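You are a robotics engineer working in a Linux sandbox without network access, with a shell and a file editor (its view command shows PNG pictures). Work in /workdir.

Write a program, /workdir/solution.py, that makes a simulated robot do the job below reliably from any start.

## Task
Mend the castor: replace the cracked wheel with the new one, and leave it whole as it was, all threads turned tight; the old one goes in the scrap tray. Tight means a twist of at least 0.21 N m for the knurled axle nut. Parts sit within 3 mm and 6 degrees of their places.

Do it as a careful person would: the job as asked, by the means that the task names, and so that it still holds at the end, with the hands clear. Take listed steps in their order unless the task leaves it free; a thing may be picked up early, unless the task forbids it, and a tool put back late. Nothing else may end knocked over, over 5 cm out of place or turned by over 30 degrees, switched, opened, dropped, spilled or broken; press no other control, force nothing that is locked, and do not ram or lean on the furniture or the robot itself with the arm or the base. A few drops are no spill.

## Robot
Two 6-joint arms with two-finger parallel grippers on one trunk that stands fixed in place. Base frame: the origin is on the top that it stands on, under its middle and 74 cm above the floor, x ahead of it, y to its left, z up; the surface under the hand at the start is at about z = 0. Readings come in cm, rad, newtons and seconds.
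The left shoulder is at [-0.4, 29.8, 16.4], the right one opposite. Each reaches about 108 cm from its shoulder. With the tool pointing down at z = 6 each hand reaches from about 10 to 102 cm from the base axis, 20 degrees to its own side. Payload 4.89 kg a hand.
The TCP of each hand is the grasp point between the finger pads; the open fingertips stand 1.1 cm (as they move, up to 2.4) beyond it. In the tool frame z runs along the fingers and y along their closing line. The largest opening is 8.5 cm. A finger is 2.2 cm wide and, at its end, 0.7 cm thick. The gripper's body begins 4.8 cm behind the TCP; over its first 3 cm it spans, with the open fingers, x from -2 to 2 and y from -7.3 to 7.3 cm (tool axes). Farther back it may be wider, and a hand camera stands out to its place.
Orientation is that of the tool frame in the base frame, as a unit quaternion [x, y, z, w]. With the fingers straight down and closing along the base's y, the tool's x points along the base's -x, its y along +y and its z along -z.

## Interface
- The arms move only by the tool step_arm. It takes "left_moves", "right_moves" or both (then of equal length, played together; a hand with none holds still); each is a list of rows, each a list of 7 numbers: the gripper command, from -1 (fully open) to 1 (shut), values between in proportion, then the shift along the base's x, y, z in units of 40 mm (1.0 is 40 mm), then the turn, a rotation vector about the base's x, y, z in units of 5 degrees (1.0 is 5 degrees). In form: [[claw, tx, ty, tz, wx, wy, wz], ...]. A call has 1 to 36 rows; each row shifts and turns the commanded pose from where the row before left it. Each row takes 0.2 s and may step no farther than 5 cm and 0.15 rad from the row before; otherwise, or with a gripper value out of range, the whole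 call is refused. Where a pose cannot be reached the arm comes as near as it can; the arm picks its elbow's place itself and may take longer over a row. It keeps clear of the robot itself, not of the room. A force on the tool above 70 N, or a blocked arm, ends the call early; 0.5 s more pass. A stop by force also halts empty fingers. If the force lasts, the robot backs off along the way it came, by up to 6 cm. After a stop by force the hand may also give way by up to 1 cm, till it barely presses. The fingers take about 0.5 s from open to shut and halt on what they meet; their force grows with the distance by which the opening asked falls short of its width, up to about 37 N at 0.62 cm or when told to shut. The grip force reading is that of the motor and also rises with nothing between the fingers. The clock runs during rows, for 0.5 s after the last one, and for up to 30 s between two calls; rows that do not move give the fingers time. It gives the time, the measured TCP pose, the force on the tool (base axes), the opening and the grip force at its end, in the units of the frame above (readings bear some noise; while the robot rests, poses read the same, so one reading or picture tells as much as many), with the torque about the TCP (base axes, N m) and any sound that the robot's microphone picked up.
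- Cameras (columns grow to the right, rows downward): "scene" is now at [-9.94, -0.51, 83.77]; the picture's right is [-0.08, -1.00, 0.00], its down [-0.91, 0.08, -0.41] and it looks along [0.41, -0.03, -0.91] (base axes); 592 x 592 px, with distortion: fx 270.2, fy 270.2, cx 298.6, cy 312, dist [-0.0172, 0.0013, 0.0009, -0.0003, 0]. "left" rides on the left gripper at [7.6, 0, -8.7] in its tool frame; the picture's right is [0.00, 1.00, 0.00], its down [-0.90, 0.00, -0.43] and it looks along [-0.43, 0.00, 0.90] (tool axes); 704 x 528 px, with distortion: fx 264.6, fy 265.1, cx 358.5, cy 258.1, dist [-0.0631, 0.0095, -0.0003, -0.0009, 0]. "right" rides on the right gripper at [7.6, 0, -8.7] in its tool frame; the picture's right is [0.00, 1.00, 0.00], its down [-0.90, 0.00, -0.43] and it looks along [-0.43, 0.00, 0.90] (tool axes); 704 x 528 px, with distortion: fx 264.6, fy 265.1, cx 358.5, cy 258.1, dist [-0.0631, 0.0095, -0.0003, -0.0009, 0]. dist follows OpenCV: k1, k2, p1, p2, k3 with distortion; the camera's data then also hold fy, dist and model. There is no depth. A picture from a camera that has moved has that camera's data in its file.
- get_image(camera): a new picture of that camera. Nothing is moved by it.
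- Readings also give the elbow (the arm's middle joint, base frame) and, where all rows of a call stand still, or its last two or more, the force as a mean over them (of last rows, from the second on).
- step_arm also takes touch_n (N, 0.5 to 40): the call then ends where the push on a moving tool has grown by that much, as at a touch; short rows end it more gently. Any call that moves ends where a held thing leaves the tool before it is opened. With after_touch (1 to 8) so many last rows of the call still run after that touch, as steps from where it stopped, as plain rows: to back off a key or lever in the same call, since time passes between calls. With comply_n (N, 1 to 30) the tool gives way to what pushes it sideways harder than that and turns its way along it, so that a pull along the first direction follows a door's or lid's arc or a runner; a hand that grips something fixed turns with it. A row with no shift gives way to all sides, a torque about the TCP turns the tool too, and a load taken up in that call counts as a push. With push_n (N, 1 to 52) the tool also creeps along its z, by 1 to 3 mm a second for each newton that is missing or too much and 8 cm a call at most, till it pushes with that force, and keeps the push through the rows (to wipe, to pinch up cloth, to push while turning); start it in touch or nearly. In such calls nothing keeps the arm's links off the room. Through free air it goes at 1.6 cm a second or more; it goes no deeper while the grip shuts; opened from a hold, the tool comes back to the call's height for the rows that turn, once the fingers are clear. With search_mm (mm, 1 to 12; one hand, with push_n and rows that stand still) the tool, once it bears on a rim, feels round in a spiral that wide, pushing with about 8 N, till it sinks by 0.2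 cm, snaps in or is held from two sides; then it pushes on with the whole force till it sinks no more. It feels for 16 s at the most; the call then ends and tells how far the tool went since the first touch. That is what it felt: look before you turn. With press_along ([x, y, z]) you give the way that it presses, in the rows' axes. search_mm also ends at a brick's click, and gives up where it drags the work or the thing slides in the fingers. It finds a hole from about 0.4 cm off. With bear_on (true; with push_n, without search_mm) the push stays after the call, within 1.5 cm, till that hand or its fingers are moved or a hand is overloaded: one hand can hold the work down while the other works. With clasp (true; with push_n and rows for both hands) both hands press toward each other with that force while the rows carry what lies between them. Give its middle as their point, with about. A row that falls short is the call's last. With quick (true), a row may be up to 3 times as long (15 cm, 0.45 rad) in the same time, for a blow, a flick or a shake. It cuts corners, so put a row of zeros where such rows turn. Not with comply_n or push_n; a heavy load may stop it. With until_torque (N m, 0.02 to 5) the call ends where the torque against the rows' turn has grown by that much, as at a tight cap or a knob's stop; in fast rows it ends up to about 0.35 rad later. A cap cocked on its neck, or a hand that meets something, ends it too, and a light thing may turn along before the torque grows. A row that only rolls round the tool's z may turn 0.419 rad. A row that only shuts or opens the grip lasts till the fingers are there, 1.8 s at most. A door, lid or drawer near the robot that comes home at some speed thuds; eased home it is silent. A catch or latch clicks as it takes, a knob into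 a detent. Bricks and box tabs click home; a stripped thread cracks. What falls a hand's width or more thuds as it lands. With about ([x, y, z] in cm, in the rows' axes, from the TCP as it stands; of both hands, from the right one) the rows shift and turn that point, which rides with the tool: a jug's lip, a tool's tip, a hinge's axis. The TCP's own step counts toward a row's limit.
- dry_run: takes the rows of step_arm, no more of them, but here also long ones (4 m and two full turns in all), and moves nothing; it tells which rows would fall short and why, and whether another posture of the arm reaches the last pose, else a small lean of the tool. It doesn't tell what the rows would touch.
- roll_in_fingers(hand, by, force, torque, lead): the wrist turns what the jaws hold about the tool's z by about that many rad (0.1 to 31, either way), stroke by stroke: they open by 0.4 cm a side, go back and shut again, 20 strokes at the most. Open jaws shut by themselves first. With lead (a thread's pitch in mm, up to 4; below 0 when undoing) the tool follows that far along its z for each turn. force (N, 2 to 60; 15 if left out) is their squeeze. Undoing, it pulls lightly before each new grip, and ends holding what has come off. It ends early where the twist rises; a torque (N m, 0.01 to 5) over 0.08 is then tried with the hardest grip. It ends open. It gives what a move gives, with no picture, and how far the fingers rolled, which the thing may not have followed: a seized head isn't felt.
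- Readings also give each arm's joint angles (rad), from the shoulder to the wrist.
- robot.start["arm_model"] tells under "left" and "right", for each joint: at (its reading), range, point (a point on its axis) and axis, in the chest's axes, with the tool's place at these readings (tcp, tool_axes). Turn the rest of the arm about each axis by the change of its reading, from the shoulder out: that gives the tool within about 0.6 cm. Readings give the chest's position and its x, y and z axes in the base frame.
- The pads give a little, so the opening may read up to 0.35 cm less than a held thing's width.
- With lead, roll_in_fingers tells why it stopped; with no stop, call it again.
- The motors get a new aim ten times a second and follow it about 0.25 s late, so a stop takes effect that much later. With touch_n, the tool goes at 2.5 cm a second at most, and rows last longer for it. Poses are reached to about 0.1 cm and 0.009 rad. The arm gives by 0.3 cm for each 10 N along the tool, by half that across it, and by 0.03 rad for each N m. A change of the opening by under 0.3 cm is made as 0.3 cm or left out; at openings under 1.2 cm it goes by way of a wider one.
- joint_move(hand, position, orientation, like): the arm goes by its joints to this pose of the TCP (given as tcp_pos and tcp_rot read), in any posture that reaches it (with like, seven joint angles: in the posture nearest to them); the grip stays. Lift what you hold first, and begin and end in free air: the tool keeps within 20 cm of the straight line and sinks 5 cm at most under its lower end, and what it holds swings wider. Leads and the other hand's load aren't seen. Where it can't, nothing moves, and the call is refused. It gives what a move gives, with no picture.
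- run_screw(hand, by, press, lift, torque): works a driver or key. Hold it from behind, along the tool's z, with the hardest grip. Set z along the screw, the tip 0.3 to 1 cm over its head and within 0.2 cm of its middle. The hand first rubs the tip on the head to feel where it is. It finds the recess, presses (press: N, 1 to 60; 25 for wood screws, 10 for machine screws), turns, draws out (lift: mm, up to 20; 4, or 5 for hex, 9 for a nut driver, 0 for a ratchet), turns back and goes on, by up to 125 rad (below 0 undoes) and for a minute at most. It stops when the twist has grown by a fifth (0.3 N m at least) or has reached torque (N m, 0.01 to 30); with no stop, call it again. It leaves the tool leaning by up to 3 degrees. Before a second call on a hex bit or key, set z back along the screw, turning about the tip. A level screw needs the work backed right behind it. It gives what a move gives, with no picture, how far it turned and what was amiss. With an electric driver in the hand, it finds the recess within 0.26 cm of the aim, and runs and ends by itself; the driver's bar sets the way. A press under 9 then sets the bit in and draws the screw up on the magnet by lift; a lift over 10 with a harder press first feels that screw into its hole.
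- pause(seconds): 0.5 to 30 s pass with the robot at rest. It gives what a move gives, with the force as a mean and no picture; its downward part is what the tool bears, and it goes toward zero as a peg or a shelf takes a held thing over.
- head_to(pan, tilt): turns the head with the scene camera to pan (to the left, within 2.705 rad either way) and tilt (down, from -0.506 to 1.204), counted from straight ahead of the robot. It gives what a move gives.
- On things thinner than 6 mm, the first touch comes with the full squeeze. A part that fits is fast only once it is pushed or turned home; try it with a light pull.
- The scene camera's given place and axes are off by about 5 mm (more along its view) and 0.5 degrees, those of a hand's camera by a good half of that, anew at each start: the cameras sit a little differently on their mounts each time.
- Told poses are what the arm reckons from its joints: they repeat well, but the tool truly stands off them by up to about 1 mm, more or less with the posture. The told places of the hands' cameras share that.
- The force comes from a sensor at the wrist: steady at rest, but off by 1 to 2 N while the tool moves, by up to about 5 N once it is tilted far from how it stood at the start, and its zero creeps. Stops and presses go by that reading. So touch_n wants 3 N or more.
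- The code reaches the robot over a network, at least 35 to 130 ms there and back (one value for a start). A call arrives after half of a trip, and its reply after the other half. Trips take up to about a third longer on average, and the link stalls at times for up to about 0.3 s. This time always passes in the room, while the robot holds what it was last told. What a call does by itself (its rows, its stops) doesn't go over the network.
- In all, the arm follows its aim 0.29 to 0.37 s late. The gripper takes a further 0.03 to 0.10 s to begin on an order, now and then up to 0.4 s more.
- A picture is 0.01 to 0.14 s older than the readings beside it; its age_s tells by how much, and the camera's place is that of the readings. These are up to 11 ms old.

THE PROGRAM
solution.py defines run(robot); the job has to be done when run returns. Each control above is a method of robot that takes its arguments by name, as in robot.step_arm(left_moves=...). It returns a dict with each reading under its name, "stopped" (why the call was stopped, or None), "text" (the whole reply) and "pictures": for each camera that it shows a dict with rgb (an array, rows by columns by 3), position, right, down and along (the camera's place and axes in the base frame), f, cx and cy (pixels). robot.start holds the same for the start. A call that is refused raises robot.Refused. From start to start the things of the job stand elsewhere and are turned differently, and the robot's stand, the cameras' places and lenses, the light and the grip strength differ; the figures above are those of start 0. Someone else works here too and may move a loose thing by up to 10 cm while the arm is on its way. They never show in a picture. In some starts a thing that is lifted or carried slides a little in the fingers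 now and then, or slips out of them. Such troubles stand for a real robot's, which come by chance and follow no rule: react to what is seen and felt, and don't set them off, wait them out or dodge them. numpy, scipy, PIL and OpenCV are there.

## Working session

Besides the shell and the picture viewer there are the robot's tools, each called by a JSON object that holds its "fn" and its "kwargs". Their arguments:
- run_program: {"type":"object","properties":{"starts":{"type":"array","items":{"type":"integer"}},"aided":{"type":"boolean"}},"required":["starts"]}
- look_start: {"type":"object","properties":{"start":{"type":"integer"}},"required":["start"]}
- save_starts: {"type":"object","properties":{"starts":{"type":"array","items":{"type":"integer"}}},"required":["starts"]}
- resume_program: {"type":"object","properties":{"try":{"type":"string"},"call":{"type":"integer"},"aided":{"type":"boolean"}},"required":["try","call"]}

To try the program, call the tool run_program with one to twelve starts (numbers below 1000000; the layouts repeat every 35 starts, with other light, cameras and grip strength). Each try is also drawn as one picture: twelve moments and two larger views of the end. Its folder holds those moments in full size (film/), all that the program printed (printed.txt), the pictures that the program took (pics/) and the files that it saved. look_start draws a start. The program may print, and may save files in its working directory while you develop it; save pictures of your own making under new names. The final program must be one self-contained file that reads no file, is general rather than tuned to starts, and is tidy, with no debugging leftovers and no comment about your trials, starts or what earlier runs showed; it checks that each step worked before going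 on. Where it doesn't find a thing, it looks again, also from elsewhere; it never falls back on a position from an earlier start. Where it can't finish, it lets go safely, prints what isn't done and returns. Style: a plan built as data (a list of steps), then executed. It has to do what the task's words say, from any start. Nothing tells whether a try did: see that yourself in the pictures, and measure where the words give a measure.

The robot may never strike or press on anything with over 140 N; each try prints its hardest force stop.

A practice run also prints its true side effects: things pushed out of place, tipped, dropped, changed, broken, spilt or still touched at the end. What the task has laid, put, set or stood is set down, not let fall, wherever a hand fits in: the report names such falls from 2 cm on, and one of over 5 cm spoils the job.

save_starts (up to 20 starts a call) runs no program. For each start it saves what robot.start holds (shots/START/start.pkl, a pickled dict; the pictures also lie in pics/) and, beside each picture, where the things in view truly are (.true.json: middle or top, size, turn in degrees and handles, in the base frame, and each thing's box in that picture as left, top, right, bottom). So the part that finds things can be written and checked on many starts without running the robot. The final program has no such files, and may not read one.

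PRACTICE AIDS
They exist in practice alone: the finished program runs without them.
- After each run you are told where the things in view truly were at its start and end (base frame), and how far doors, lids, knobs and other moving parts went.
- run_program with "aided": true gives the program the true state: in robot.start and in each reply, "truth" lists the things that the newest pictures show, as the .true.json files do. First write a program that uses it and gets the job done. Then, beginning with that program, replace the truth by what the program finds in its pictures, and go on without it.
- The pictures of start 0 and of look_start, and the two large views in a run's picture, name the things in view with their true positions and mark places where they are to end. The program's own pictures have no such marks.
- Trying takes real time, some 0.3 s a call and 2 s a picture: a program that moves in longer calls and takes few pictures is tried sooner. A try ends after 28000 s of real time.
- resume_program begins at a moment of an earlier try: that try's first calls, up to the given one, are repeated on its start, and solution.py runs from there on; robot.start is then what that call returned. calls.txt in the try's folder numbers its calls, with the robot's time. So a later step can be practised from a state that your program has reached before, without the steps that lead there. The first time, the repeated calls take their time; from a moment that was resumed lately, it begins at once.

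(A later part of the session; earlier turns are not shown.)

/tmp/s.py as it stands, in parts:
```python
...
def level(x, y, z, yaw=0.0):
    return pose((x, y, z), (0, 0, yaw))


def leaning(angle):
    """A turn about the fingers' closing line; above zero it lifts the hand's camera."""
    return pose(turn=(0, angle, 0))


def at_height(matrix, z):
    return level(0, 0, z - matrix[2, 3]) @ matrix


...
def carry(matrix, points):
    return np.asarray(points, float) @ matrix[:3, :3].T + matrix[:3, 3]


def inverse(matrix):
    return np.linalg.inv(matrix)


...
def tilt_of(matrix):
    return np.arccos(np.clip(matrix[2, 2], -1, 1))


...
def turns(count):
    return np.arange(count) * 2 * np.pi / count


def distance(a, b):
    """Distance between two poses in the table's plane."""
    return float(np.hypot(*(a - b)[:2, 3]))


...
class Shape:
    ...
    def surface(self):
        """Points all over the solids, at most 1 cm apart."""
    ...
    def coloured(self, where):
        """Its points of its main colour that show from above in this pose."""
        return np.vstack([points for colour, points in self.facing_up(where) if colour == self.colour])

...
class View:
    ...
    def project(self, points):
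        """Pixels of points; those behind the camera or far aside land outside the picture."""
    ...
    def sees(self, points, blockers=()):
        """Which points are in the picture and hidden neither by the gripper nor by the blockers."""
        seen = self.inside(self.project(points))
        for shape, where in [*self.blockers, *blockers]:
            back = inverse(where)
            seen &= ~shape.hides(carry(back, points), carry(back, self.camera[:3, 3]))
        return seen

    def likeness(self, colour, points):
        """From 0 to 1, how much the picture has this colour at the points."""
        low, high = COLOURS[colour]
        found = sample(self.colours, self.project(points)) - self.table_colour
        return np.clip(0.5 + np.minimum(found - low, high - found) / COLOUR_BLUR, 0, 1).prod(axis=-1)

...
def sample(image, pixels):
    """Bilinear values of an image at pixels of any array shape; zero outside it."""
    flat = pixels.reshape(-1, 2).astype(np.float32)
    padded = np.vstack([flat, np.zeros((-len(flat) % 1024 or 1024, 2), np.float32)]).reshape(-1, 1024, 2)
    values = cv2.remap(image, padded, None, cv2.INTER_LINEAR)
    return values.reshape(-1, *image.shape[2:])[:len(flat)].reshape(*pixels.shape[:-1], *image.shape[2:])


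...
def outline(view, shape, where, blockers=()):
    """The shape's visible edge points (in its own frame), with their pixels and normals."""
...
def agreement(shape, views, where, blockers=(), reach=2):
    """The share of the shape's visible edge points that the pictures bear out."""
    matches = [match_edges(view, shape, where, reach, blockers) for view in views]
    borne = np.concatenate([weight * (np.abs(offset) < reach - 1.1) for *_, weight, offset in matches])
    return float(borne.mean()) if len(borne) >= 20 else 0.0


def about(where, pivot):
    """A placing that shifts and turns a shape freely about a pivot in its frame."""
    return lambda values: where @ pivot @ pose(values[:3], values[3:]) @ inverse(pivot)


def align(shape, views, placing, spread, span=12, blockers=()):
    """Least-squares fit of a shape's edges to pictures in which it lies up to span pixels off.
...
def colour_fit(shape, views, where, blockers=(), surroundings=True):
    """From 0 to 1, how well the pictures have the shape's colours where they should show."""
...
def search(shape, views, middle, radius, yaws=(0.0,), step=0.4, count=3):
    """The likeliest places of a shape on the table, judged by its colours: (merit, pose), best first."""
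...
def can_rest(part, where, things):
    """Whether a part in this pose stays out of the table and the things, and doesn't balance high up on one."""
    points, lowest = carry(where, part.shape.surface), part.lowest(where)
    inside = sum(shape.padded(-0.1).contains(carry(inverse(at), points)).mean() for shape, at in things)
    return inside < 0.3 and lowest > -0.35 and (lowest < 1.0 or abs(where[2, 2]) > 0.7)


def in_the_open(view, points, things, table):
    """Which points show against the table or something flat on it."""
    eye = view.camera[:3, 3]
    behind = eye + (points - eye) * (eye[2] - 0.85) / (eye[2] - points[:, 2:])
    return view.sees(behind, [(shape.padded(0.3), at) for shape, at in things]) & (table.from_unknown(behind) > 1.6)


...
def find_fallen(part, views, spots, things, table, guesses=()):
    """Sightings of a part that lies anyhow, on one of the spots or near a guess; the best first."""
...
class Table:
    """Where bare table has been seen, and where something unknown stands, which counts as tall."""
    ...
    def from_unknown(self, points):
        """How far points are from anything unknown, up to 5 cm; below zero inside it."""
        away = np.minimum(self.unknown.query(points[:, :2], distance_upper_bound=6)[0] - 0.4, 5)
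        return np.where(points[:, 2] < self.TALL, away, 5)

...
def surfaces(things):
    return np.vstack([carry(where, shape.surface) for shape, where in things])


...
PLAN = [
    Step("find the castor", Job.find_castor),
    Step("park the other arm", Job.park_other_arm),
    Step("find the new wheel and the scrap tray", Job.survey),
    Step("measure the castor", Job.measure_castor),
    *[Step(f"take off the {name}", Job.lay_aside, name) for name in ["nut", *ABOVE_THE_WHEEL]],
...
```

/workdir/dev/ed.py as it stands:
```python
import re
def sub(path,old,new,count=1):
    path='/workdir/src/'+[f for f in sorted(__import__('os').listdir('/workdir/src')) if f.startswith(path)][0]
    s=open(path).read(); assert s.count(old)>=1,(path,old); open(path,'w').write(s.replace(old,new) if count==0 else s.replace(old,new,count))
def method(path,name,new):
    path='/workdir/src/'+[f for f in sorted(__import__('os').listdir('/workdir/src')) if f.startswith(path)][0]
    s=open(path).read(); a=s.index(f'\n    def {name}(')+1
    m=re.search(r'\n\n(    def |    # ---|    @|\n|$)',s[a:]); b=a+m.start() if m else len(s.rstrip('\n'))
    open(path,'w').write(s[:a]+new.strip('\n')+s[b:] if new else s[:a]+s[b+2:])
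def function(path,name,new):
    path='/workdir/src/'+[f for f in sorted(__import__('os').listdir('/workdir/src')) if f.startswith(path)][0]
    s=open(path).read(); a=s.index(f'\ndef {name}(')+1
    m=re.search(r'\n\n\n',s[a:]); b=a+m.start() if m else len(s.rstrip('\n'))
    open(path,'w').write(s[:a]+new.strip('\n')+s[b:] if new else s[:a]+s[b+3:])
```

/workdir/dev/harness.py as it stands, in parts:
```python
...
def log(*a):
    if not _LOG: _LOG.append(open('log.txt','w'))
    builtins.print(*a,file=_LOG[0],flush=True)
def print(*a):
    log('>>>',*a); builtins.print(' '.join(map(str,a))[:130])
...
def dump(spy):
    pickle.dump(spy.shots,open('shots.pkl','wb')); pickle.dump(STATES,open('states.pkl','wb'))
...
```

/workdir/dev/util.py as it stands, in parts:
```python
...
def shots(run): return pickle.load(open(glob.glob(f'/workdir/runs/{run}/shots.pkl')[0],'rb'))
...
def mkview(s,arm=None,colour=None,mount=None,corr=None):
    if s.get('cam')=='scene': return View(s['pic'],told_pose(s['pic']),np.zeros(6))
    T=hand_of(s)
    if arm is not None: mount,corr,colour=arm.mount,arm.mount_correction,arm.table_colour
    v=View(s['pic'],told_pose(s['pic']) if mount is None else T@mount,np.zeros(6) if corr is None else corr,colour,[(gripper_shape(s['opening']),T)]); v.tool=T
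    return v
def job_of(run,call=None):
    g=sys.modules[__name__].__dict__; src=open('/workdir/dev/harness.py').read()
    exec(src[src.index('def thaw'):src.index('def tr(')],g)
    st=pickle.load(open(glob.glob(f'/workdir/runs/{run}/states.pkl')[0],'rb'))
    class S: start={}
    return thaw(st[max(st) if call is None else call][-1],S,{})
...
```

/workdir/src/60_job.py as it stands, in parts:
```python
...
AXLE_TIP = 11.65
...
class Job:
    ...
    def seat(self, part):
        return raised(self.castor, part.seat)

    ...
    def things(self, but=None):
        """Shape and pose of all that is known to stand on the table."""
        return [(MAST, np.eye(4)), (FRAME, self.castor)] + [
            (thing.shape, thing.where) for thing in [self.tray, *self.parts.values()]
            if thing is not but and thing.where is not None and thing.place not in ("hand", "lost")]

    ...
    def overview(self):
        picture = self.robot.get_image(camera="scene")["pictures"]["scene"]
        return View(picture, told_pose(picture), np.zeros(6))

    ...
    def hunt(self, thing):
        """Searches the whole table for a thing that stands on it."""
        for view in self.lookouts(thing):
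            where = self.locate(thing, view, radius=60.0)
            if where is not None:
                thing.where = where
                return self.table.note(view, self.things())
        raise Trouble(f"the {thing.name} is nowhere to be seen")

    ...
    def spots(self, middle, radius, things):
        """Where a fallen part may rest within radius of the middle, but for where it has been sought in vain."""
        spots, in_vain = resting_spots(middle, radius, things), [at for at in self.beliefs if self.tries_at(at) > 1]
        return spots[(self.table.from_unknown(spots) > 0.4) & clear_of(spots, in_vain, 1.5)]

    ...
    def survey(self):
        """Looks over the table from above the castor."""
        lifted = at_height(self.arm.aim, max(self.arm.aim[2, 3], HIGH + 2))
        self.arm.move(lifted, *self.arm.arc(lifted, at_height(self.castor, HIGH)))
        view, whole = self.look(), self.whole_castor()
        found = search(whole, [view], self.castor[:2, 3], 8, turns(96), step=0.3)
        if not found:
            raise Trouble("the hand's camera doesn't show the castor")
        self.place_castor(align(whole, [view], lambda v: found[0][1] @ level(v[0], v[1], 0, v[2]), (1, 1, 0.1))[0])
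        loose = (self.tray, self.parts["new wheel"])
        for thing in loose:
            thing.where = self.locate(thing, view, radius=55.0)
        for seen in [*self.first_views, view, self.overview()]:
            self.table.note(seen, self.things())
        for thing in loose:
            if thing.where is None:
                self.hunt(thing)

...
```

View /tmp/a.png

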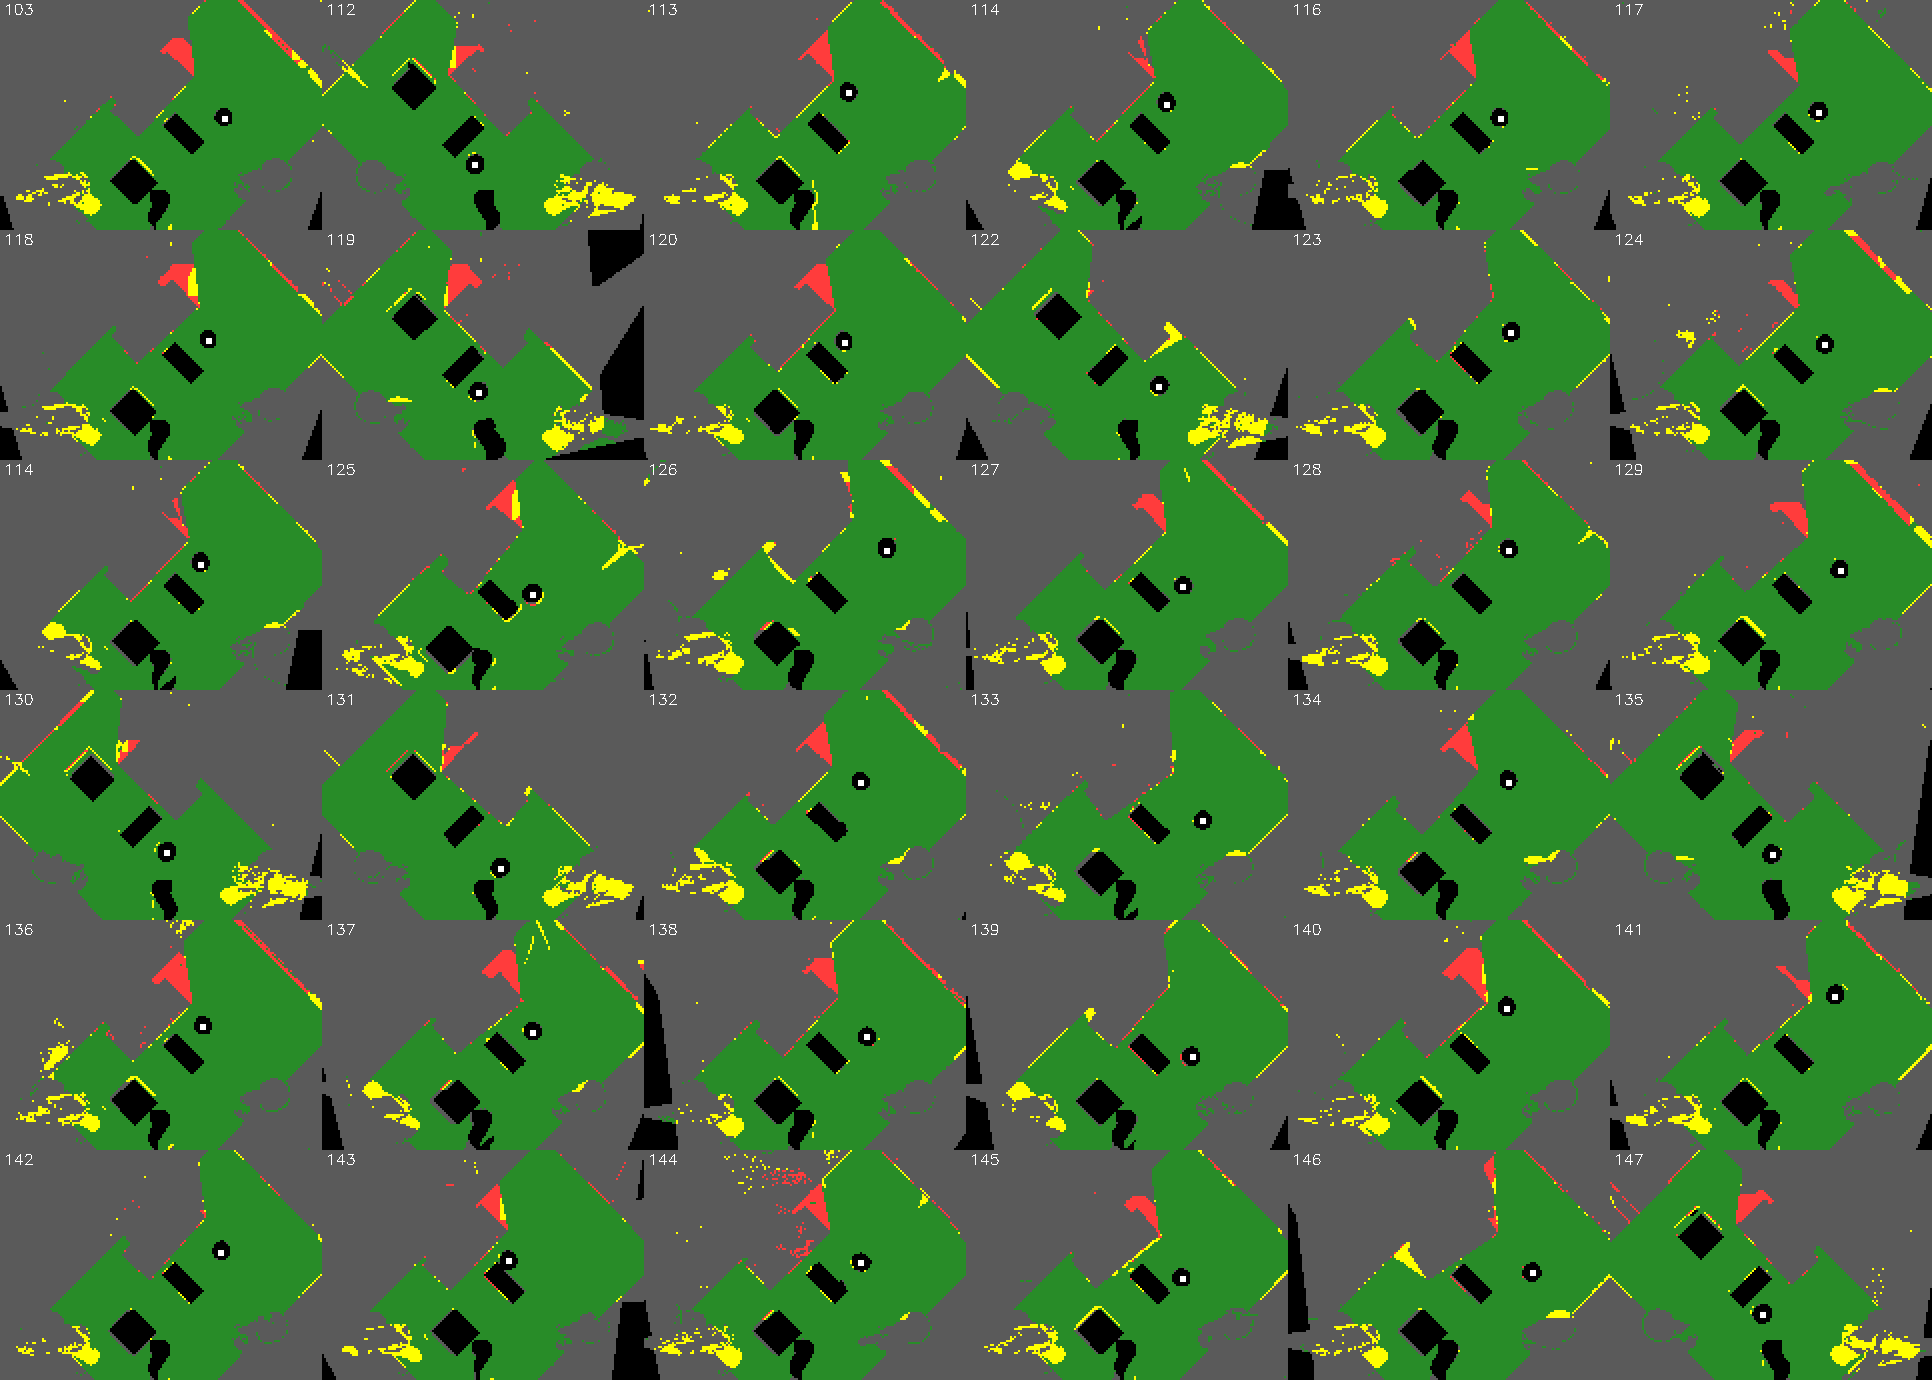

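```bash
cd /workdir && cat > /tmp/e.py <<'EOF'
import sys; sys.path.insert(0,'/workdir/dev')
from ed import *
method('40','note','''
    def note(self, views, things):
        """Takes in views, which vote on each cell; things are the (shape, pose) of what is known to be there."""
        seen = np.array([view.sees(self.cells.reshape(-1, 3), things).reshape(self.bare.shape) for view in views])
        votes = seen & [view.likeness("table", self.cells) > 0.5 for view in views]
        self.bare |= votes.sum(axis=0) > 0.3 * seen.sum(axis=0)
        self.covered = (self.covered | seen.any(axis=0)) & ~self.bare
        self.covered &= spatial.cKDTree(surfaces(things)[:, :2]).query(self.cells[..., :2])[0] > 2.5
        self.unknown = spatial.cKDTree(self.cells[ndimage.binary_opening(self.covered, np.ones((3, 3)))][:, :2])
''')
sub('60','self.table.note(view, self.things())','self.table.note([view], self.things())',0)
sub('60','''        for seen in [*self.first_views, view, self.overview()]:
            self.table.note(seen, self.things())
''','''        self.table.note([*self.first_views, view, self.overview()], self.things())
''')
EOF
python3 /tmp/e.py; cat > dev/cases.py <<'EOF'
import sys,re,os; sys.path.insert(0,'/workdir/dev')
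import util; from util import *
def cases(pattern='0[234]*'):
    """Every three-view inspection with the truth told next."""
    out=[]
    for d in sorted(glob.glob(f'/workdir/runs/{pattern}')):
        run=os.path.basename(d)
        if run<'026' or not os.path.exists(d+'/log.txt') or not os.path.exists(d+'/states.pkl'): continue
        open_=[];cur=None
        for l in open(d+'/log.txt'):
            m=re.match(r'STATE inspect after call (\d+)',l)
            if m: cur=dict(run=run,call=int(m[1]),shots=[]); open_.append(cur)
            m=re.search(r'image (left|right) \(shot (\d+)\)',l)
            if m and cur is not None and len(cur['shots'])<3: cur['shots'].append(int(m[2]))
            m=re.match(r'>>> inspect ([a-z ]+?) (table|astray|lost|seat|axle|hand) .* true \(\[(.*)\], (\d+)\)',l)
            if m:
                for k,c in enumerate(open_):
                    if len(c['shots'])==3: c.update(name=m[1],said=m[2],true=np.array(eval(m[3])),tilt=int(m[4]),k=k); out.append(c)
                open_=[];cur=None
    return out
_c={}
def remap(job,run):
    """The table as the present code would map it."""
    if run not in _c.setdefault('maps',{}):
        S=_c['S']; T=None
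        if S[0]['tag'].endswith('find the castor'):
            st=pickle.load(open(f'/workdir/runs/{run}/states.pkl','rb')); call=[c for c,(i,w,f) in st.items() if w.startswith('STEP 3')][0]
            T=Table(); T.note([mkview(s) for s in S[:5]],job_of(run,call).things())
        _c['maps'][run]=T
    if _c['maps'][run] is not None: job.table=_c['maps'][run]
def load(c):
    if _c.get('run')!=c['run']: _c.update(run=c['run'],S=shots(c['run']))
    job=job_of(c['run'],c['call']); V=[mkview(_c['S'][i],job.arm) for i in c['shots']]
    part=job.parts[c['name']]; part.place='lost'; job.beliefs=[]; remap(job,c['run'])
    return job,part,V,level(*np.mean([v.tool[:2,3] for v in V],axis=0),0)
def centre(part,w): return carry(w,(part.shape.surface.min(0)+part.shape.surface.max(0))/2)
def chosen(per=3):
    import collections
    n=collections.Counter(); out=[]
    for c in cases():
        key=(c['run'],c['name'],tuple(np.round(c['true']).tolist()),c['k']>0); n[key]+=1
        if n[key]<=per: out.append(c)
    return out
if __name__=='__main__':
    import collections
    C=chosen(); print(len(cases()),len(C)); print(collections.Counter(c['name'] for c in C))
    print([(c['run'],c['name'],c['true'].tolist(),c['tilt']) for c in C if c['true'][2]>3 and c['said']!='seat' and c['k']==0])
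EOF
python3 dev/cases.py
```

```text
253 91
Counter({'washer': 41, 'fork plate': 16, 'nut': 9, 'outer wheel': 8, 'brake block': 8, 'thread guard': 4, 'new wheel': 3, 'cracked wheel': 2})
[('041_start138', 'washer', [27.0, -18.5, 8.9], 139), ('041_start138', 'washer', [27.0, -18.5, 8.9], 139), ('041_start138', 'washer', [27.0, -18.5, 8.9], 139), ('041_start144', 'washer', [28.2, -13.9, 10.8], 22), ('041_start144', 'washer', [28.2, -13.9, 10.8], 22), ('041_start144', 'washer', [26.1, -12.0, 8.4], 0), ('041_start144', 'washer', [26.1, -12.0, 8.4], 0), ('041_start144', 'washer', [26.1, -12.0, 8.4], 0)]
```

```bash
cd /workdir && cat > /tmp/w1.py <<'EOF'
import sys; sys.path.insert(0,'/workdir/dev')
from cases import *
C=[c for c in cases('041*') if c['name']=='washer' and c['true'][2]>3]
ims=[]
for c in C:
    job,part,V,mid=load(c); things=job.things()
    if np.hypot(*(mid[:2,3]-c['true'][:2]))>9: continue
    best=[]
    tilt=np.radians(min(c['tilt'],180-c['tilt']))
    for yaw in turns(12 if tilt>0.1 else 1):
        g=level(*c['true'],yaw)@leaning(tilt)@level(0,0,-0.24)
        best.append((agreement(part.shape,V,g,things,reach=3),g))
    g=max(best,key=lambda b:b[0])[1]
    w,_=align(part.shape,V,about(g,part.pinch),(0.5,0.5,0.4,0.2,0.2,0.1),4,things)
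    pts=carry(w,part.shape.coloured(w))
    print(c['run'],c['call'],c['k'],c['true'],c['tilt'],np.round(centre(part,w),1),int(np.degrees(tilt_of(w))),'share',[round(agreement(part.shape,[v],w,things),2) for v in V],'n',[len(outline(v,part.shape,w,things)[0]) for v in V],'col %.2f'%colour_fit(part.shape,V,w,things,surroundings=False),can_rest(part,w,things))
    print('    ',[np.round(np.median(sample(v.colours,v.project(pts))-v.table_colour,axis=0),2).tolist() for v in V])
EOF
python3 /tmp/w1.py
```

```text
041_start138 120 0 [ 27.  -18.5   8.9] 139 [ 27.1 -18.5   8.9] 37 share [0.6, 0.53, 0.54] n [73, 80, 79] col 0.85 True
     [[-0.09000000357627869, -0.0, -0.10000000149011612], [-0.11999999731779099, 0.07000000029802322, -0.15000000596046448], [-0.12999999523162842, 0.03999999910593033, -0.7200000286102295]]
041_start138 734 7 [ 27.  -18.5   8.9] 139 [ 27.1 -18.5   8.8] 37 share [0.65, 0.59, 0.6] n [78, 84, 84] col 0.97 True
     [[-0.10000000149011612, 0.05000000074505806, -0.3199999928474426], [-0.14000000059604645, 0.03999999910593033, 0.09000000357627869], [-0.10999999940395355, 0.05000000074505806, -0.07999999821186066]]
041_start138 1572 8 [ 27.  -18.5   8.9] 139 [ 27.1 -18.5   8.8] 38 share [0.63, 0.66, 0.64] n [78, 84, 82] col 0.99 True
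     [[-0.10000000149011612, 0.05000000074505806, -0.25999999046325684], [-0.12999999523162842, 0.03999999910593033, 0.12999999523162842], [-0.10000000149011612, 0.03999999910593033, 0.019999999552965164]]
041_start144 124 0 [ 28.2 -13.9  10.8] 22 [ 28.3 -13.8  10.8] 20 share [0.65, 0.86, 0.59] n [80, 77, 79] col 0.98 True
     [[-0.09000000357627869, 0.05999999865889549, -0.33000001311302185], [-0.12999999523162842, -0.019999999552965164, 0.4399999976158142], [-0.10999999940395355, 0.029999999329447746, 0.12999999523162842]]
041_start144 209 0 [ 26.1 -12.    8.4] 0 [ 26.1 -11.9   8.3] 1 share [0.87, 0.61, 0.8] n [81, 84, 84] col 0.94 True
     [[-0.10999999940395355, 0.009999999776482582, 0.10000000149011612], [-0.09000000357627869, 0.05000000074505806, -0.10999999940395355], [-0.12999999523162842, -0.019999999552965164, 0.4399999976158142]]
```

```bash
cd /workdir && cat > dev/st.py <<'EOF'
import sys; sys.path.insert(0,'/workdir/dev')
from cases import *
k=int(sys.argv[1]); C=chosen(); C=[c for i,c in enumerate(C) if (i*2>=len(C))==k and (len(sys.argv)<3 or c['name'] in sys.argv[2:])]
rows=[]; _al=util.align
for c in C:
    job,part,V,mid=load(c); things=job.things(); got=[]
    def al(shape,views,placing,spread,*a):
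        w,q=_al(shape,views,placing,spread,*a); got.append((shape,w,spread[2]>0.1)); return w,q
    util.align=al
    on_axle = [at_height(job.castor, z) for z in np.arange(part.seat, AXLE_TIP, 0.3)]
    t=time.process_time(); r=find_fallen(part,V,job.spots(mid,14.0,things),things,job.table,on_axle); t=time.process_time()-t; util.align=_al
    cand=[]
    for shape,w,free in got:
        pts=carry(w,shape.coloured(w))
        cand.append(dict(w=w,free=free,err=np.linalg.norm(centre(part,w)-c['true']),share=[agreement(shape,[v],w,things) for v in V],n=[len(outline(v,shape,w,things)[0]) for v in V],
          col=colour_fit(shape,V,w,things,surroundings=False),rest=can_rest(part,w,things),unk=job.table.from_unknown(carry(w,part.shape.surface)).min(),
          out=sum(np.sum(v.likeness(shape.colour,pts)*in_the_open(v,pts,things,job.table)) for v in V)/max(len(pts),1),loc=carry(inverse(job.castor),centre(part,w))))
    rows.append(dict(c,cand=cand,d=np.hypot(*(mid[:2,3]-c['true'][:2])),t=t,res=[(s.sure,s.support,np.linalg.norm(centre(part,s.where)-c['true'])) for s in r]))
pickle.dump(rows,open(f'/tmp/st{k}.pkl','wb'))
EOF
export OMP_NUM_THREADS=1 OPENBLAS_NUM_THREADS=1; (timeout 570 python3 dev/st.py 0 washer nut "thread guard" & timeout 570 python3 dev/st.py 1 washer nut "thread guard"; wait); cat > dev/st2.py <<'EOF'
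import pickle,numpy as np
R=sum((pickle.load(open(f'/tmp/st{k}.pkl','rb')) for k in (0,1)),[])
def merit(c): return np.mean(sorted(c['share'])[-2:])*c['col']*(0.88 if c['free'] else 1)
def show(c): return f"m{merit(c):.2f} s{np.round(sorted(c['share']),2).tolist()} n{sum(c['n'])} c{c['col']:.2f} o{c['out']:.1f} u{c['unk']:.1f} {np.round(c['loc'],1).tolist()} t{np.degrees(np.arccos(np.clip(c['w'][2,2],-1,1))):.0f}"
for r in R:
    ok=[c for c in r['cand'] if c['rest']]; key=lambda c:merit(c)**2*sum(c['n'])
    T=[c for c in ok if c['err']<0.5]; F=[c for c in ok if c['err']>1.5 and c['unk']>0.3]
    print(r['run'][1:3],r['run'][9:],r['name'][:3],r['tilt'],f"d{r['d']:.0f}",'T',show(max(T,key=key)) if T else '-','| F',show(max(F,key=key)) if F else '-')
EOF
python3 dev/st2.py
```

```text
26 1 thr 180 d9 T m0.65 s[0.62, 0.64, 0.65] n584 c1.00 o2.8 u5.0 [11.1, -7.4, 0.5] t180 | F m0.01 s[0.15, 0.19, 0.34] n393 c0.04 o0.0 u5.0 [0.2, 0.2, 11.5] t5
26 3 was 0 d12 T m0.83 s[0.67, 0.82, 0.85] n253 c1.00 o3.0 u5.0 [-21.5, -15.8, 0.2] t0 | F m0.12 s[0.0, 0.12, 0.14] n75 c1.00 o0.0 u5.0 [0.1, -0.3, 11.3] t7
26 30 nut 90 d3 T m0.67 s[0.62, 0.63, 0.72] n282 c1.00 o3.0 u5.0 [-3.9, 10.3, 1.4] t90 | F m0.00 s[0.24, 0.27, 0.31] n278 c0.00 o0.0 u5.0 [-0.0, 0.0, 11.4] t0
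28 1 thr 180 d9 T m0.66 s[0.63, 0.65, 0.66] n585 c1.00 o2.8 u5.0 [11.1, -7.4, 0.5] t180 | F m0.18 s[0.0, 0.24, 0.28] n127 c0.70 o0.0 u5.0 [3.5, -2.5, 2.9] t90
28 1 thr 0 d1 T m0.72 s[0.68, 0.72, 0.73] n393 c0.99 o3.0 u5.0 [7.9, -16.6, 0.5] t0 | F -
30 3 was 0 d0 T m0.95 s[0.91, 0.92, 0.98] n250 c1.00 o3.0 u5.0 [8.6, -17.8, 0.2] t0 | F -
31 103 nut 90 d9 T m0.70 s[0.53, 0.67, 0.77] n236 c0.98 o2.9 u5.0 [15.2, -10.3, 1.5] t90 | F m0.29 s[0.04, 0.15, 0.68] n94 c0.70 o0.0 u5.0 [-1.6, -4.4, 2.1] t54
31 103 nut 176 d0 T m0.88 s[0.85, 0.87, 0.89] n275 c1.00 o3.0 u5.0 [8.6, 16.0, 0.7] t0 | F m0.29 s[0.24, 0.28, 0.79] n232 c0.60 o1.2 u5.0 [13.4, 28.3, 2.0] t86
31 106 was 180 d4 T m0.92 s[0.83, 0.85, 0.99] n250 c1.00 o3.0 u5.0 [-2.6, -13.7, 0.2] t0 | F -
33 103 was 0 d2 T m0.82 s[0.79, 0.79, 0.85] n250 c1.00 o3.0 u5.0 [8.8, 14.5, 0.2] t0 | F -
33 104 was 0 d8 T m0.91 s[0.71, 0.83, 0.98] n251 c1.00 o3.0 u5.0 [3.9, 12.1, 0.3] t0 | F m0.61 s[0.48, 0.68, 0.69] n217 c1.00 o0.0 u0.3 [20.2, 8.8, 1.6] t101
33 106 was 154 d3 T - | F m0.18 s[0.0, 0.17, 0.24] n98 c1.00 o0.0 u5.0 [-0.5, 0.0, 10.5] t17
33 112 was 0 d25 T - | F m0.40 s[0.24, 0.3, 0.5] n254 c1.00 o0.0 u5.0 [0.2, -12.7, 3.5] t23
33 112 was 0 d20 T - | F m0.36 s[0.2, 0.24, 0.49] n251 c0.98 o0.0 u5.0 [0.4, -13.6, 3.5] t23
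33 112 was 0 d19 T - | F m0.50 s[0.26, 0.46, 0.54] n213 c1.00 o0.0 u5.0 [0.9, -13.4, 2.9] t0
37 114 was 90 d18 T - | F m0.44 s[0.17, 0.39, 0.62] n253 c1.00 o0.0 u5.0 [10.8, -17.1, 3.3] t8
37 114 was 90 d0 T m0.61 s[0.53, 0.54, 0.68] n255 c1.00 o3.0 u5.0 [5.8, -6.2, 1.3] t90 | F m0.36 s[0.27, 0.32, 0.42] n251 c0.98 o0.0 u5.0 [11.2, -15.7, 3.5] t23
37 114 was 0 d6 T m0.81 s[0.82, 0.91, 0.93] n240 c1.00 o2.8 u5.0 [6.7, -3.2, 1.1] t4 | F m0.44 s[0.25, 0.32, 0.56] n192 c1.00 o0.0 u5.0 [11.2, -16.5, 2.9] t0
37 114 was 0 d0 T m0.89 s[0.63, 0.83, 0.94] n158 c1.00 o1.5 u5.0 [6.7, -3.3, 0.8] t0 | F -
37 114 was 0 d0 T m0.85 s[0.0, 0.94, 0.98] n167 c1.00 o2.0 u5.0 [6.7, -3.2, 1.0] t11 | F m0.41 s[0.23, 0.3, 0.52] n251 c1.00 o0.0 u5.0 [11.3, -15.6, 3.5] t23
37 114 was 0 d15 T - | F m0.37 s[0.29, 0.33, 0.42] n251 c1.00 o0.0 u5.0 [15.4, -14.3, 1.3] t90
37 114 was 0 d7 T m0.97 s[0.79, 0.96, 0.98] n133 c1.00 o1.1 u5.0 [6.6, -3.2, 1.2] t23 | F -
37 114 was 0 d37 T - | F -
38 122 was 90 d8 T m0.60 s[0.51, 0.58, 0.61] n257 c1.00 o3.0 u5.0 [-4.0, 16.4, 1.3] t90 | F m0.35 s[0.24, 0.32, 0.57] n145 c0.90 o0.0 u5.0 [5.7, 0.8, 3.2] t11
38 122 was 180 d1 T m0.92 s[0.82, 0.92, 0.93] n250 c1.00 o3.0 u5.0 [2.9, 19.5, 0.2] t0 | F -
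38 122 nut 0 d0 T m0.87 s[0.84, 0.85, 0.88] n276 c1.00 o3.0 u5.0 [-5.5, 20.0, 0.7] t0 | F m0.32 s[0.18, 0.23, 0.45] n265 c0.94 o0.0 u5.0 [3.2, 30.6, 3.0] t0
39 114 was 0 d22 T - | F m0.42 s[0.19, 0.33, 0.52] n199 c0.99 o0.0 u5.0 [11.4, -15.7, 3.5] t23
39 114 was 0 d0 T m0.99 s[0.87, 0.98, 0.99] n251 c1.00 o3.0 u5.0 [-0.6, -23.6, 0.2] t0 | F m0.42 s[0.25, 0.25, 0.58] n239 c1.00 o0.0 u5.0 [10.4, -16.8, 3.5] t23
40 125 was 0 d7 T m0.99 s[0.76, 0.98, 0.99] n252 c1.00 o3.0 u5.0 [-16.7, -21.9, 0.2] t0 | F m0.00 s[0.0, 0.0, 0.0] n0 c0.70 o0.0 u5.0 [0.0, 0.0, 10.4] t0
40 125 was 0 d0 T m0.97 s[0.86, 0.94, 0.99] n250 c1.00 o3.0 u5.0 [-2.4, -19.9, 0.2] t0 | F m0.06 s[0.0, 0.0, 0.16] n68 c0.89 o0.0 u5.0 [0.3, 0.1, 10.8] t4
40 126 nut 0 d4 T m0.84 s[0.85, 0.91, 0.94] n275 c0.91 o2.7 u5.0 [-2.4, -11.0, 0.7] t0 | F m0.31 s[0.21, 0.42, 0.48] n110 c0.70 o0.0 u5.0 [-1.2, -3.8, 1.6] t54
40 126 was 125 d0 T - | F m0.94 s[0.84, 0.9, 0.98] n249 c1.00 o3.0 u5.0 [8.7, -20.6, 0.2] t0
40 126 nut 0 d1 T m0.92 s[0.9, 0.92, 0.92] n276 c1.00 o3.0 u5.0 [-1.8, -11.0, 0.7] t0 | F m0.00 s[0.2, 0.26, 0.32] n277 c0.00 o0.0 u5.0 [0.0, -0.2, 11.4] t0
40 131 nut 0 d1 T m0.94 s[0.93, 0.93, 0.94] n275 c1.00 o3.0 u5.0 [-0.1, 10.0, 0.7] t0 | F m0.00 s[0.19, 0.34, 0.34] n278 c0.00 o0.0 u5.0 [-0.1, 0.1, 11.4] t0
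40 132 was 180 d2 T m0.93 s[0.88, 0.88, 0.99] n251 c1.00 o3.0 u5.0 [8.6, 17.5, 0.2] t0 | F m0.46 s[0.27, 0.36, 0.89] n256 c0.83 o0.0 u0.4 [23.4, 12.9, 0.9] t52
40 135 thr 0 d0 T m0.85 s[0.83, 0.83, 0.87] n394 c1.00 o3.0 u5.0 [-12.4, 26.9, 0.5] t0 | F m0.00 s[0.0, 0.0, 0.0] n0 c0.70 o0.0 u5.0 [-0.0, -0.0, 8.8] t0
41 136 nut 0 d1 T m0.70 s[0.79, 0.86, 0.88] n275 c0.80 o2.4 u5.0 [-7.4, -19.2, 0.7] t0 | F m0.14 s[0.0, 0.14, 0.26] n59 c0.70 o0.0 u5.0 [-0.2, 0.0, 12.3] t0
41 138 was 139 d3 T m0.45 s[0.5, 0.55, 0.63] n233 c0.86 o0.0 u5.0 [-2.9, -1.1, 8.9] t37 | F m0.27 s[0.27, 0.28, 0.28] n255 c0.97 o0.0 u5.0 [-2.0, -14.2, 1.3] t90
41 138 was 139 d15 T - | F m0.18 s[0.24, 0.24, 0.29] n255 c0.67 o0.0 u5.0 [1.7, -15.8, 1.3] t90
41 138 was 139 d11 T m0.68 s[0.62, 0.64, 0.98] n189 c0.96 o0.0 u5.0 [-3.0, -1.2, 8.9] t36 | F m0.33 s[0.13, 0.29, 0.37] n255 c1.00 o3.0 u3.4 [-27.3, -2.2, 1.3] t90
41 138 was 139 d15 T - | F m0.17 s[0.15, 0.25, 0.31] n249 c0.69 o0.0 u5.0 [4.7, -1.8, 10.9] t30
41 138 was 139 d14 T - | F m0.24 s[0.25, 0.25, 0.28] n169 c0.90 o0.0 u5.0 [9.9, 0.5, 9.5] t0
41 138 was 139 d13 T m0.41 s[0.24, 0.4, 0.44] n155 c0.96 o0.0 u5.0 [-2.7, -1.1, 8.8] t23 | F m0.15 s[0.14, 0.26, 0.26] n255 c0.67 o0.0 u5.0 [2.1, -15.3, 2.0] t85
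41 144 was 22 d3 T m0.69 s[0.57, 0.65, 0.86] n238 c0.91 o0.0 u5.0 [1.2, 1.2, 10.8] t23 | F -
41 144 was 22 d16 T - | F -
41 144 was 22 d15 T - | F m0.37 s[0.0, 0.5, 0.72] n141 c0.70 o0.0 u5.0 [1.3, -4.3, 1.5] t91
41 144 was 22 d16 T - | F -
41 144 was 0 d4 T m0.77 s[0.63, 0.8, 0.84] n249 c0.94 o0.0 u5.0 [1.0, 4.1, 8.3] t0 | F m0.28 s[0.19, 0.28, 0.32] n250 c0.94 o0.0 u5.0 [0.8, -13.9, 1.3] t90
41 144 was 0 d14 T m0.70 s[0.67, 0.77, 0.82] n234 c1.00 o0.0 u5.0 [1.0, 4.1, 8.3] t2 | F m0.13 s[0.16, 0.19, 0.23] n254 c0.73 o0.0 u5.0 [-0.2, 0.2, 11.4] t9
41 144 was 0 d15 T - | F -
41 144 was 0 d16 T - | F -
41 144 was 0 d18 T - | F m0.26 s[0.23, 0.26, 0.53] n255 c0.66 o0.0 u5.0 [1.8, -13.9, 1.3] t90
41 144 was 0 d11 T m0.78 s[0.73, 0.74, 0.84] n250 c0.99 o0.0 u5.0 [1.0, 4.1, 8.3] t0 | F -
41 146 nut 0 d5 T m0.86 s[0.77, 0.8, 0.91] n275 c1.00 o3.0 u5.0 [3.5, -15.4, 0.7] t0 | F m0.00 s[0.0, 0.21, 0.35] n122 c0.00 o0.0 u5.0 [-0.1, 0.1, 11.4] t0
```

```bash
cd /workdir && cat > /tmp/st3.py <<'EOF'
exec(open('/workdir/dev/st2.py').read().split('for r in R:')[0])
for r in R:
    F=[c for c in r['cand'] if not c['rest'] and c['err']>1.5 and (merit(c)>0.42 or min(c['share'])>0.36 and c['col']>0.6)]
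    if F: print(r['run'][1:3],r['run'][9:],r['name'][:3],show(max(F,key=merit)))
print([round(r['t']) for r in R])
EOF
python3 /tmp/st3.py; grep -v -E "align|colours|search" runs/041_start144/log.txt | grep -n -E "inspect washer seat" -B14 -A12 | cut -c1-200
```

```text
30 3 was m0.46 s[0.3, 0.63, 0.63] n256 c0.84 o0.0 u5.0 [4.5, -4.3, 9.0] t51
33 112 was m0.43 s[0.3, 0.39, 0.59] n176 c1.00 o0.0 u5.0 [-0.5, -11.9, 2.1] t64
33 112 was m0.49 s[0.53, 0.54, 0.57] n192 c1.00 o0.0 u5.0 [0.2, -13.7, 2.6] t3
33 112 was m0.55 s[0.32, 0.58, 0.68] n215 c1.00 o0.0 u5.0 [0.9, -13.5, 2.6] t3
37 114 was m0.45 s[0.24, 0.31, 0.77] n251 c0.96 o0.0 u5.0 [9.6, -0.9, 10.5] t56
37 114 was m0.76 s[0.58, 0.81, 0.92] n90 c1.00 o0.0 u5.0 [11.4, -16.6, 2.5] t6
37 114 was m0.48 s[0.35, 0.36, 0.73] n213 c1.00 o0.0 u5.0 [0.7, 2.0, 10.1] t83
37 114 was m0.43 s[0.29, 0.31, 0.78] n251 c0.89 o0.0 u5.0 [9.7, 0.0, 10.5] t58
37 114 was m0.71 s[0.54, 0.7, 0.92] n235 c1.00 o0.0 u5.0 [11.2, 0.3, 10.4] t79
39 114 was m0.44 s[0.0, 0.0, 0.89] n79 c1.00 o0.0 u5.0 [7.0, -0.6, 3.8] t90
39 114 was m0.73 s[0.68, 0.79, 0.86] n66 c1.00 o0.0 u5.0 [11.3, -16.7, 2.4] t13
40 132 was m0.54 s[0.36, 0.38, 0.88] n255 c0.98 o0.0 u-0.3 [24.2, 13.1, -0.2] t54
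41 138 was m0.27 s[0.38, 0.39, 0.4] n203 c0.70 o0.0 u5.0 [-4.8, -0.9, 6.0] t90
41 138 was m0.65 s[0.29, 0.51, 0.81] n117 c0.99 o0.0 u5.0 [1.4, -2.0, 9.4] t90
41 138 was m0.66 s[0.0, 0.37, 0.95] n142 c1.00 o0.0 u5.0 [6.1, 1.5, 3.8] t90
41 144 was m0.45 s[0.23, 0.28, 0.86] n255 c0.89 o0.0 u5.0 [10.2, -0.1, 10.7] t96
41 144 was m0.54 s[0.36, 0.59, 0.63] n214 c1.00 o0.0 u5.0 [9.5, -0.8, 10.0] t93
41 144 was m0.67 s[0.26, 0.37, 0.97] n250 c1.00 o0.0 u5.0 [9.9, -0.5, 10.6] t90
41 144 was m0.48 s[0.16, 0.29, 0.76] n253 c0.91 o0.0 u5.0 [9.8, -0.1, 10.6] t90
41 144 was m0.51 s[0.28, 0.3, 0.73] n235 c1.00 o0.0 u5.0 [9.7, -0.2, 10.6] t90
41 144 was m0.50 s[0.19, 0.24, 0.89] n226 c1.00 o0.0 u5.0 [9.9, -0.2, 10.3] t93
41 144 was m0.56 s[0.19, 0.29, 0.99] n214 c1.00 o0.0 u5.0 [9.9, -1.0, 10.0] t92
41 144 was m0.62 s[0.24, 0.74, 0.79] n180 c0.92 o0.0 u5.0 [5.9, 1.6, 3.7] t86
[9, 6, 6, 9, 10, 7, 7, 8, 8, 8, 8, 6, 9, 9, 9, 5, 9, 9, 9, 10, 7, 9, 4, 8, 7, 9, 9, 8, 5, 6, 7, 6, 6, 6, 8, 7, 6, 8, 9, 7, 6, 8, 9, 6, 5, 8, 5, 9, 6, 5, 5, 8, 5, 6]
181->>> inspect washer astray [51.2 -5.7  1.3] 90 true ([28.2, -13.9, 10.8], 22)
182->>> Trouble in the step 'take off the washer': the hand can't get at the washer
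183-STATE recover after call 180
184-  #182 t348 r2  [41.86, -7.9, 18.08] y1.882 t0.002 F [0.4, 0.1, -0.1] Tz 0.02 o 8.53  
185-STATE inspect after call 182
186-  #184 t350 r6  [44.81, -8.34, 18.07] y2.551 t0.004 F [-0.3, -0.1, 0.0] Tz 0.0 o 8.53  
187-  #186 image right (shot 23)
188-  #188 t354 r4  [44.78, -8.37, 32.04] y2.549 t0.002 F [-0.4, 0.1, -1.0] Tz -0.01 o 8.53  
189-  #189 t358 r18  [44.78, -8.38, 32.01] y0.458 t0.003 F [0.7, 0.2, -0.3] Tz -0.01 o 8.53  
190-  #190 t360 r4  [44.81, -8.32, 18.02] y0.460 t0.003 F [0.8, 0.1, 0.8] Tz 0.03 o 8.53  
191-  #192 image right (shot 24)
192-  #194 t366 r21  [41.39, -9.81, 18.0] y-1.643 t0.003 F [0.6, -0.3, 0.1] Tz 0.01 o 8.53  
193-  #196 image right (shot 25)
194-     TRUTH thick washer [28.2, -13.9, 10.8] yaw -75.0 tilt 22 [9.9, 11.8]
195:>>> inspect washer seat [ 28.3 -15.5  10.4] 0 true ([28.2, -13.9, 10.8], 22)
196-  #197 t370 r2  [41.4, -9.82, 18.0] y-1.643 t0.003 F [0.5, -0.3, 0.0] Tz 0.0 o 3.97  
197-  #198 t373 r12  [28.26, -15.51, 18.05] y-0.784 t0.004 F [0.5, 0.7, -0.5] Tz 0.02 o 3.97  
198-  #199 t374 r1  [28.18, -15.55, 14.44] y-0.784 t0.004 F [0.5, 0.1, 0.0] Tz 0.01 o 3.97  
199-  #200 t375 r1  [28.23, -15.48, 14.11] y-0.784 t0.004 F [0.7, -0.5, 0.1] Tz 0.01 o 3.97  
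200-  #201 t376 r1  [28.24, -15.48, 13.8] y-0.784 t0.004 F [0.7, 0.2, -0.1] Tz 0.02 o 3.97  
201-  #202 t377 r1  [28.29, -15.43, 13.55] y-0.784 t0.002 F [1.5, 3.1, 1.8] Tz 0.02 o 4.0  
202-  #203 t381 r14 {'touch_n': 4.0} [28.32, -15.53, 12.36] y-0.784 t0.002 F [0.2, 0.1, 0.4] Tz 0.01 o 3.97 the force on the tool changed by as much 
203-  #204 t382 r1  [28.32, -15.52, 12.59] y-0.784 t0.002 F [0.3, 0.7, -0.3] Tz 0.0 o 3.97  
204-  #205 t384 r2  [28.3, -15.55, 12.59] y-0.784 t0.002 F [-0.2, 0.4, 0.7] Tz -0.05 o 0.78  
205-  #206 t385 r2  [28.3, -15.55, 12.59] y-0.784 t0.002 F [0.2, 0.3, 0.0] Tz 0.01 o 3.91  
206->>> Trouble in the step 'take off the washer': the jaws didn't shut on the washer
207-STATE recover after call 206
```

```bash
cd /workdir && cat > /tmp/s1.py <<'EOF'
import sys; sys.path.insert(0,'/workdir/dev')
from cases import *
import collections
def score(job,part,views):
    others, spread = job.things(but=part), (0.05, 0.05, 0.05, 1e-6 if part.is_round else 0.01)
    where, share = align(part.shape, views, lambda v: job.seat(part) @ level(*v), spread, 0, others)
    return share*colour_fit(part.shape, views, where, others, surroundings=False), where[2,3]-part.seat, np.linalg.norm((where-job.seat(part))[:2,3]), [len(outline(v,part.shape,where,others)[0]) for v in views]
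if sys.argv[1]=='neg':
    for c in chosen(6):
        job,part,V,mid=load(c); s=score(job,part,V); on=np.linalg.norm(centre(part,job.seat(part))-c['true'])<0.4
        if s[0]>0.2 or on: print(c['run'],c['name'],on,np.round(s[:3],2),s[3],'d%.0f'%distance(mid,job.castor))
else:
    P=collections.defaultdict(list); N=collections.defaultdict(list)
    for d in sorted(glob.glob('/workdir/runs/04[01]*')):
        run=os.path.basename(d); S=shots(run); st=pickle.load(open(d+'/states.pkl','rb'))
        steps={i:c for c,(i,w,f) in st.items() if w.startswith('STEP')}
        for i in (11,12,13,14,15,16,18):
            if i+1 not in steps: continue
            job=job_of(run,steps[i+1]); part=job.parts[PLAN[i].part]; s=[s for s in S if int(s['tag'].split()[0])<=steps[i+1]][-1]
            P[part.name].append(score(job,part,[mkview(s,job.arm)])[0])
            j=i+1 if i<16 else None
            if j:
                nxt=job.parts[PLAN[j].part]; N[nxt.name].append(score(job,nxt,[mkview(s,job.arm)])[0])
    for k in P: print(k,'pos',np.round(sorted(P[k])[:5],2),'neg',np.round(sorted(N[k])[-5:],2))
EOF
export OMP_NUM_THREADS=1 OPENBLAS_NUM_THREADS=1; python3 /tmp/s1.py neg > /tmp/o1 & python3 /tmp/s1.py pos > /tmp/o2; wait; cat /tmp/o1 /tmp/o2
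```

```text
026_start1 cracked wheel True [0.61 0.01 0.01] [306, 308, 307] d0
026_start2 fork plate False [ 0.22 -0.1   0.09] [282, 0, 9] d38
026_start2 fork plate False [ 0.23 -0.11  0.11] [288, 0, 14] d32
026_start24 outer wheel True [0.7  0.01 0.05] [306, 303, 307] d0
026_start24 brake block True [ 0.74 -0.02  0.07] [214, 216, 212] d0
031_start110 fork plate True [0.8  0.02 0.05] [271, 287, 271] d0
041_start141 cracked wheel True [ 0.65 -0.03  0.04] [305, 304, 304] d0
041_start144 washer False [0.22 0.03 0.03] [56, 0, 55] d17
041_start144 washer False [0.36 0.   0.01] [0, 0, 22] d17
041_start144 outer wheel True [ 0.7  -0.01  0.04] [307, 308, 309] d0
041_start147 brake block True [0.49 0.02 0.05] [216, 213, 214] d0
new wheel pos [0.68 0.68 0.68 0.69 0.69] neg []
brake block pos [0.66 0.74 0.75 0.76 0.76] neg [0. 0. 0. 0. 0.]
outer wheel pos [0.55 0.7  0.71 0.71 0.71] neg [0.08 0.08 0.08 0.08 0.09]
thread guard pos [0.77 0.78 0.78 0.78 0.79] neg [0.   0.   0.   0.   0.01]
fork plate pos [0.76 0.8  0.85 0.86 0.87] neg [0.22 0.23 0.24 0.25 0.28]
washer pos [0.4  0.42 0.43 0.49 0.51] neg [0.09 0.1  0.1  0.11 0.12]
nut pos [0.7  0.7  0.72 0.74 0.76] neg []
```

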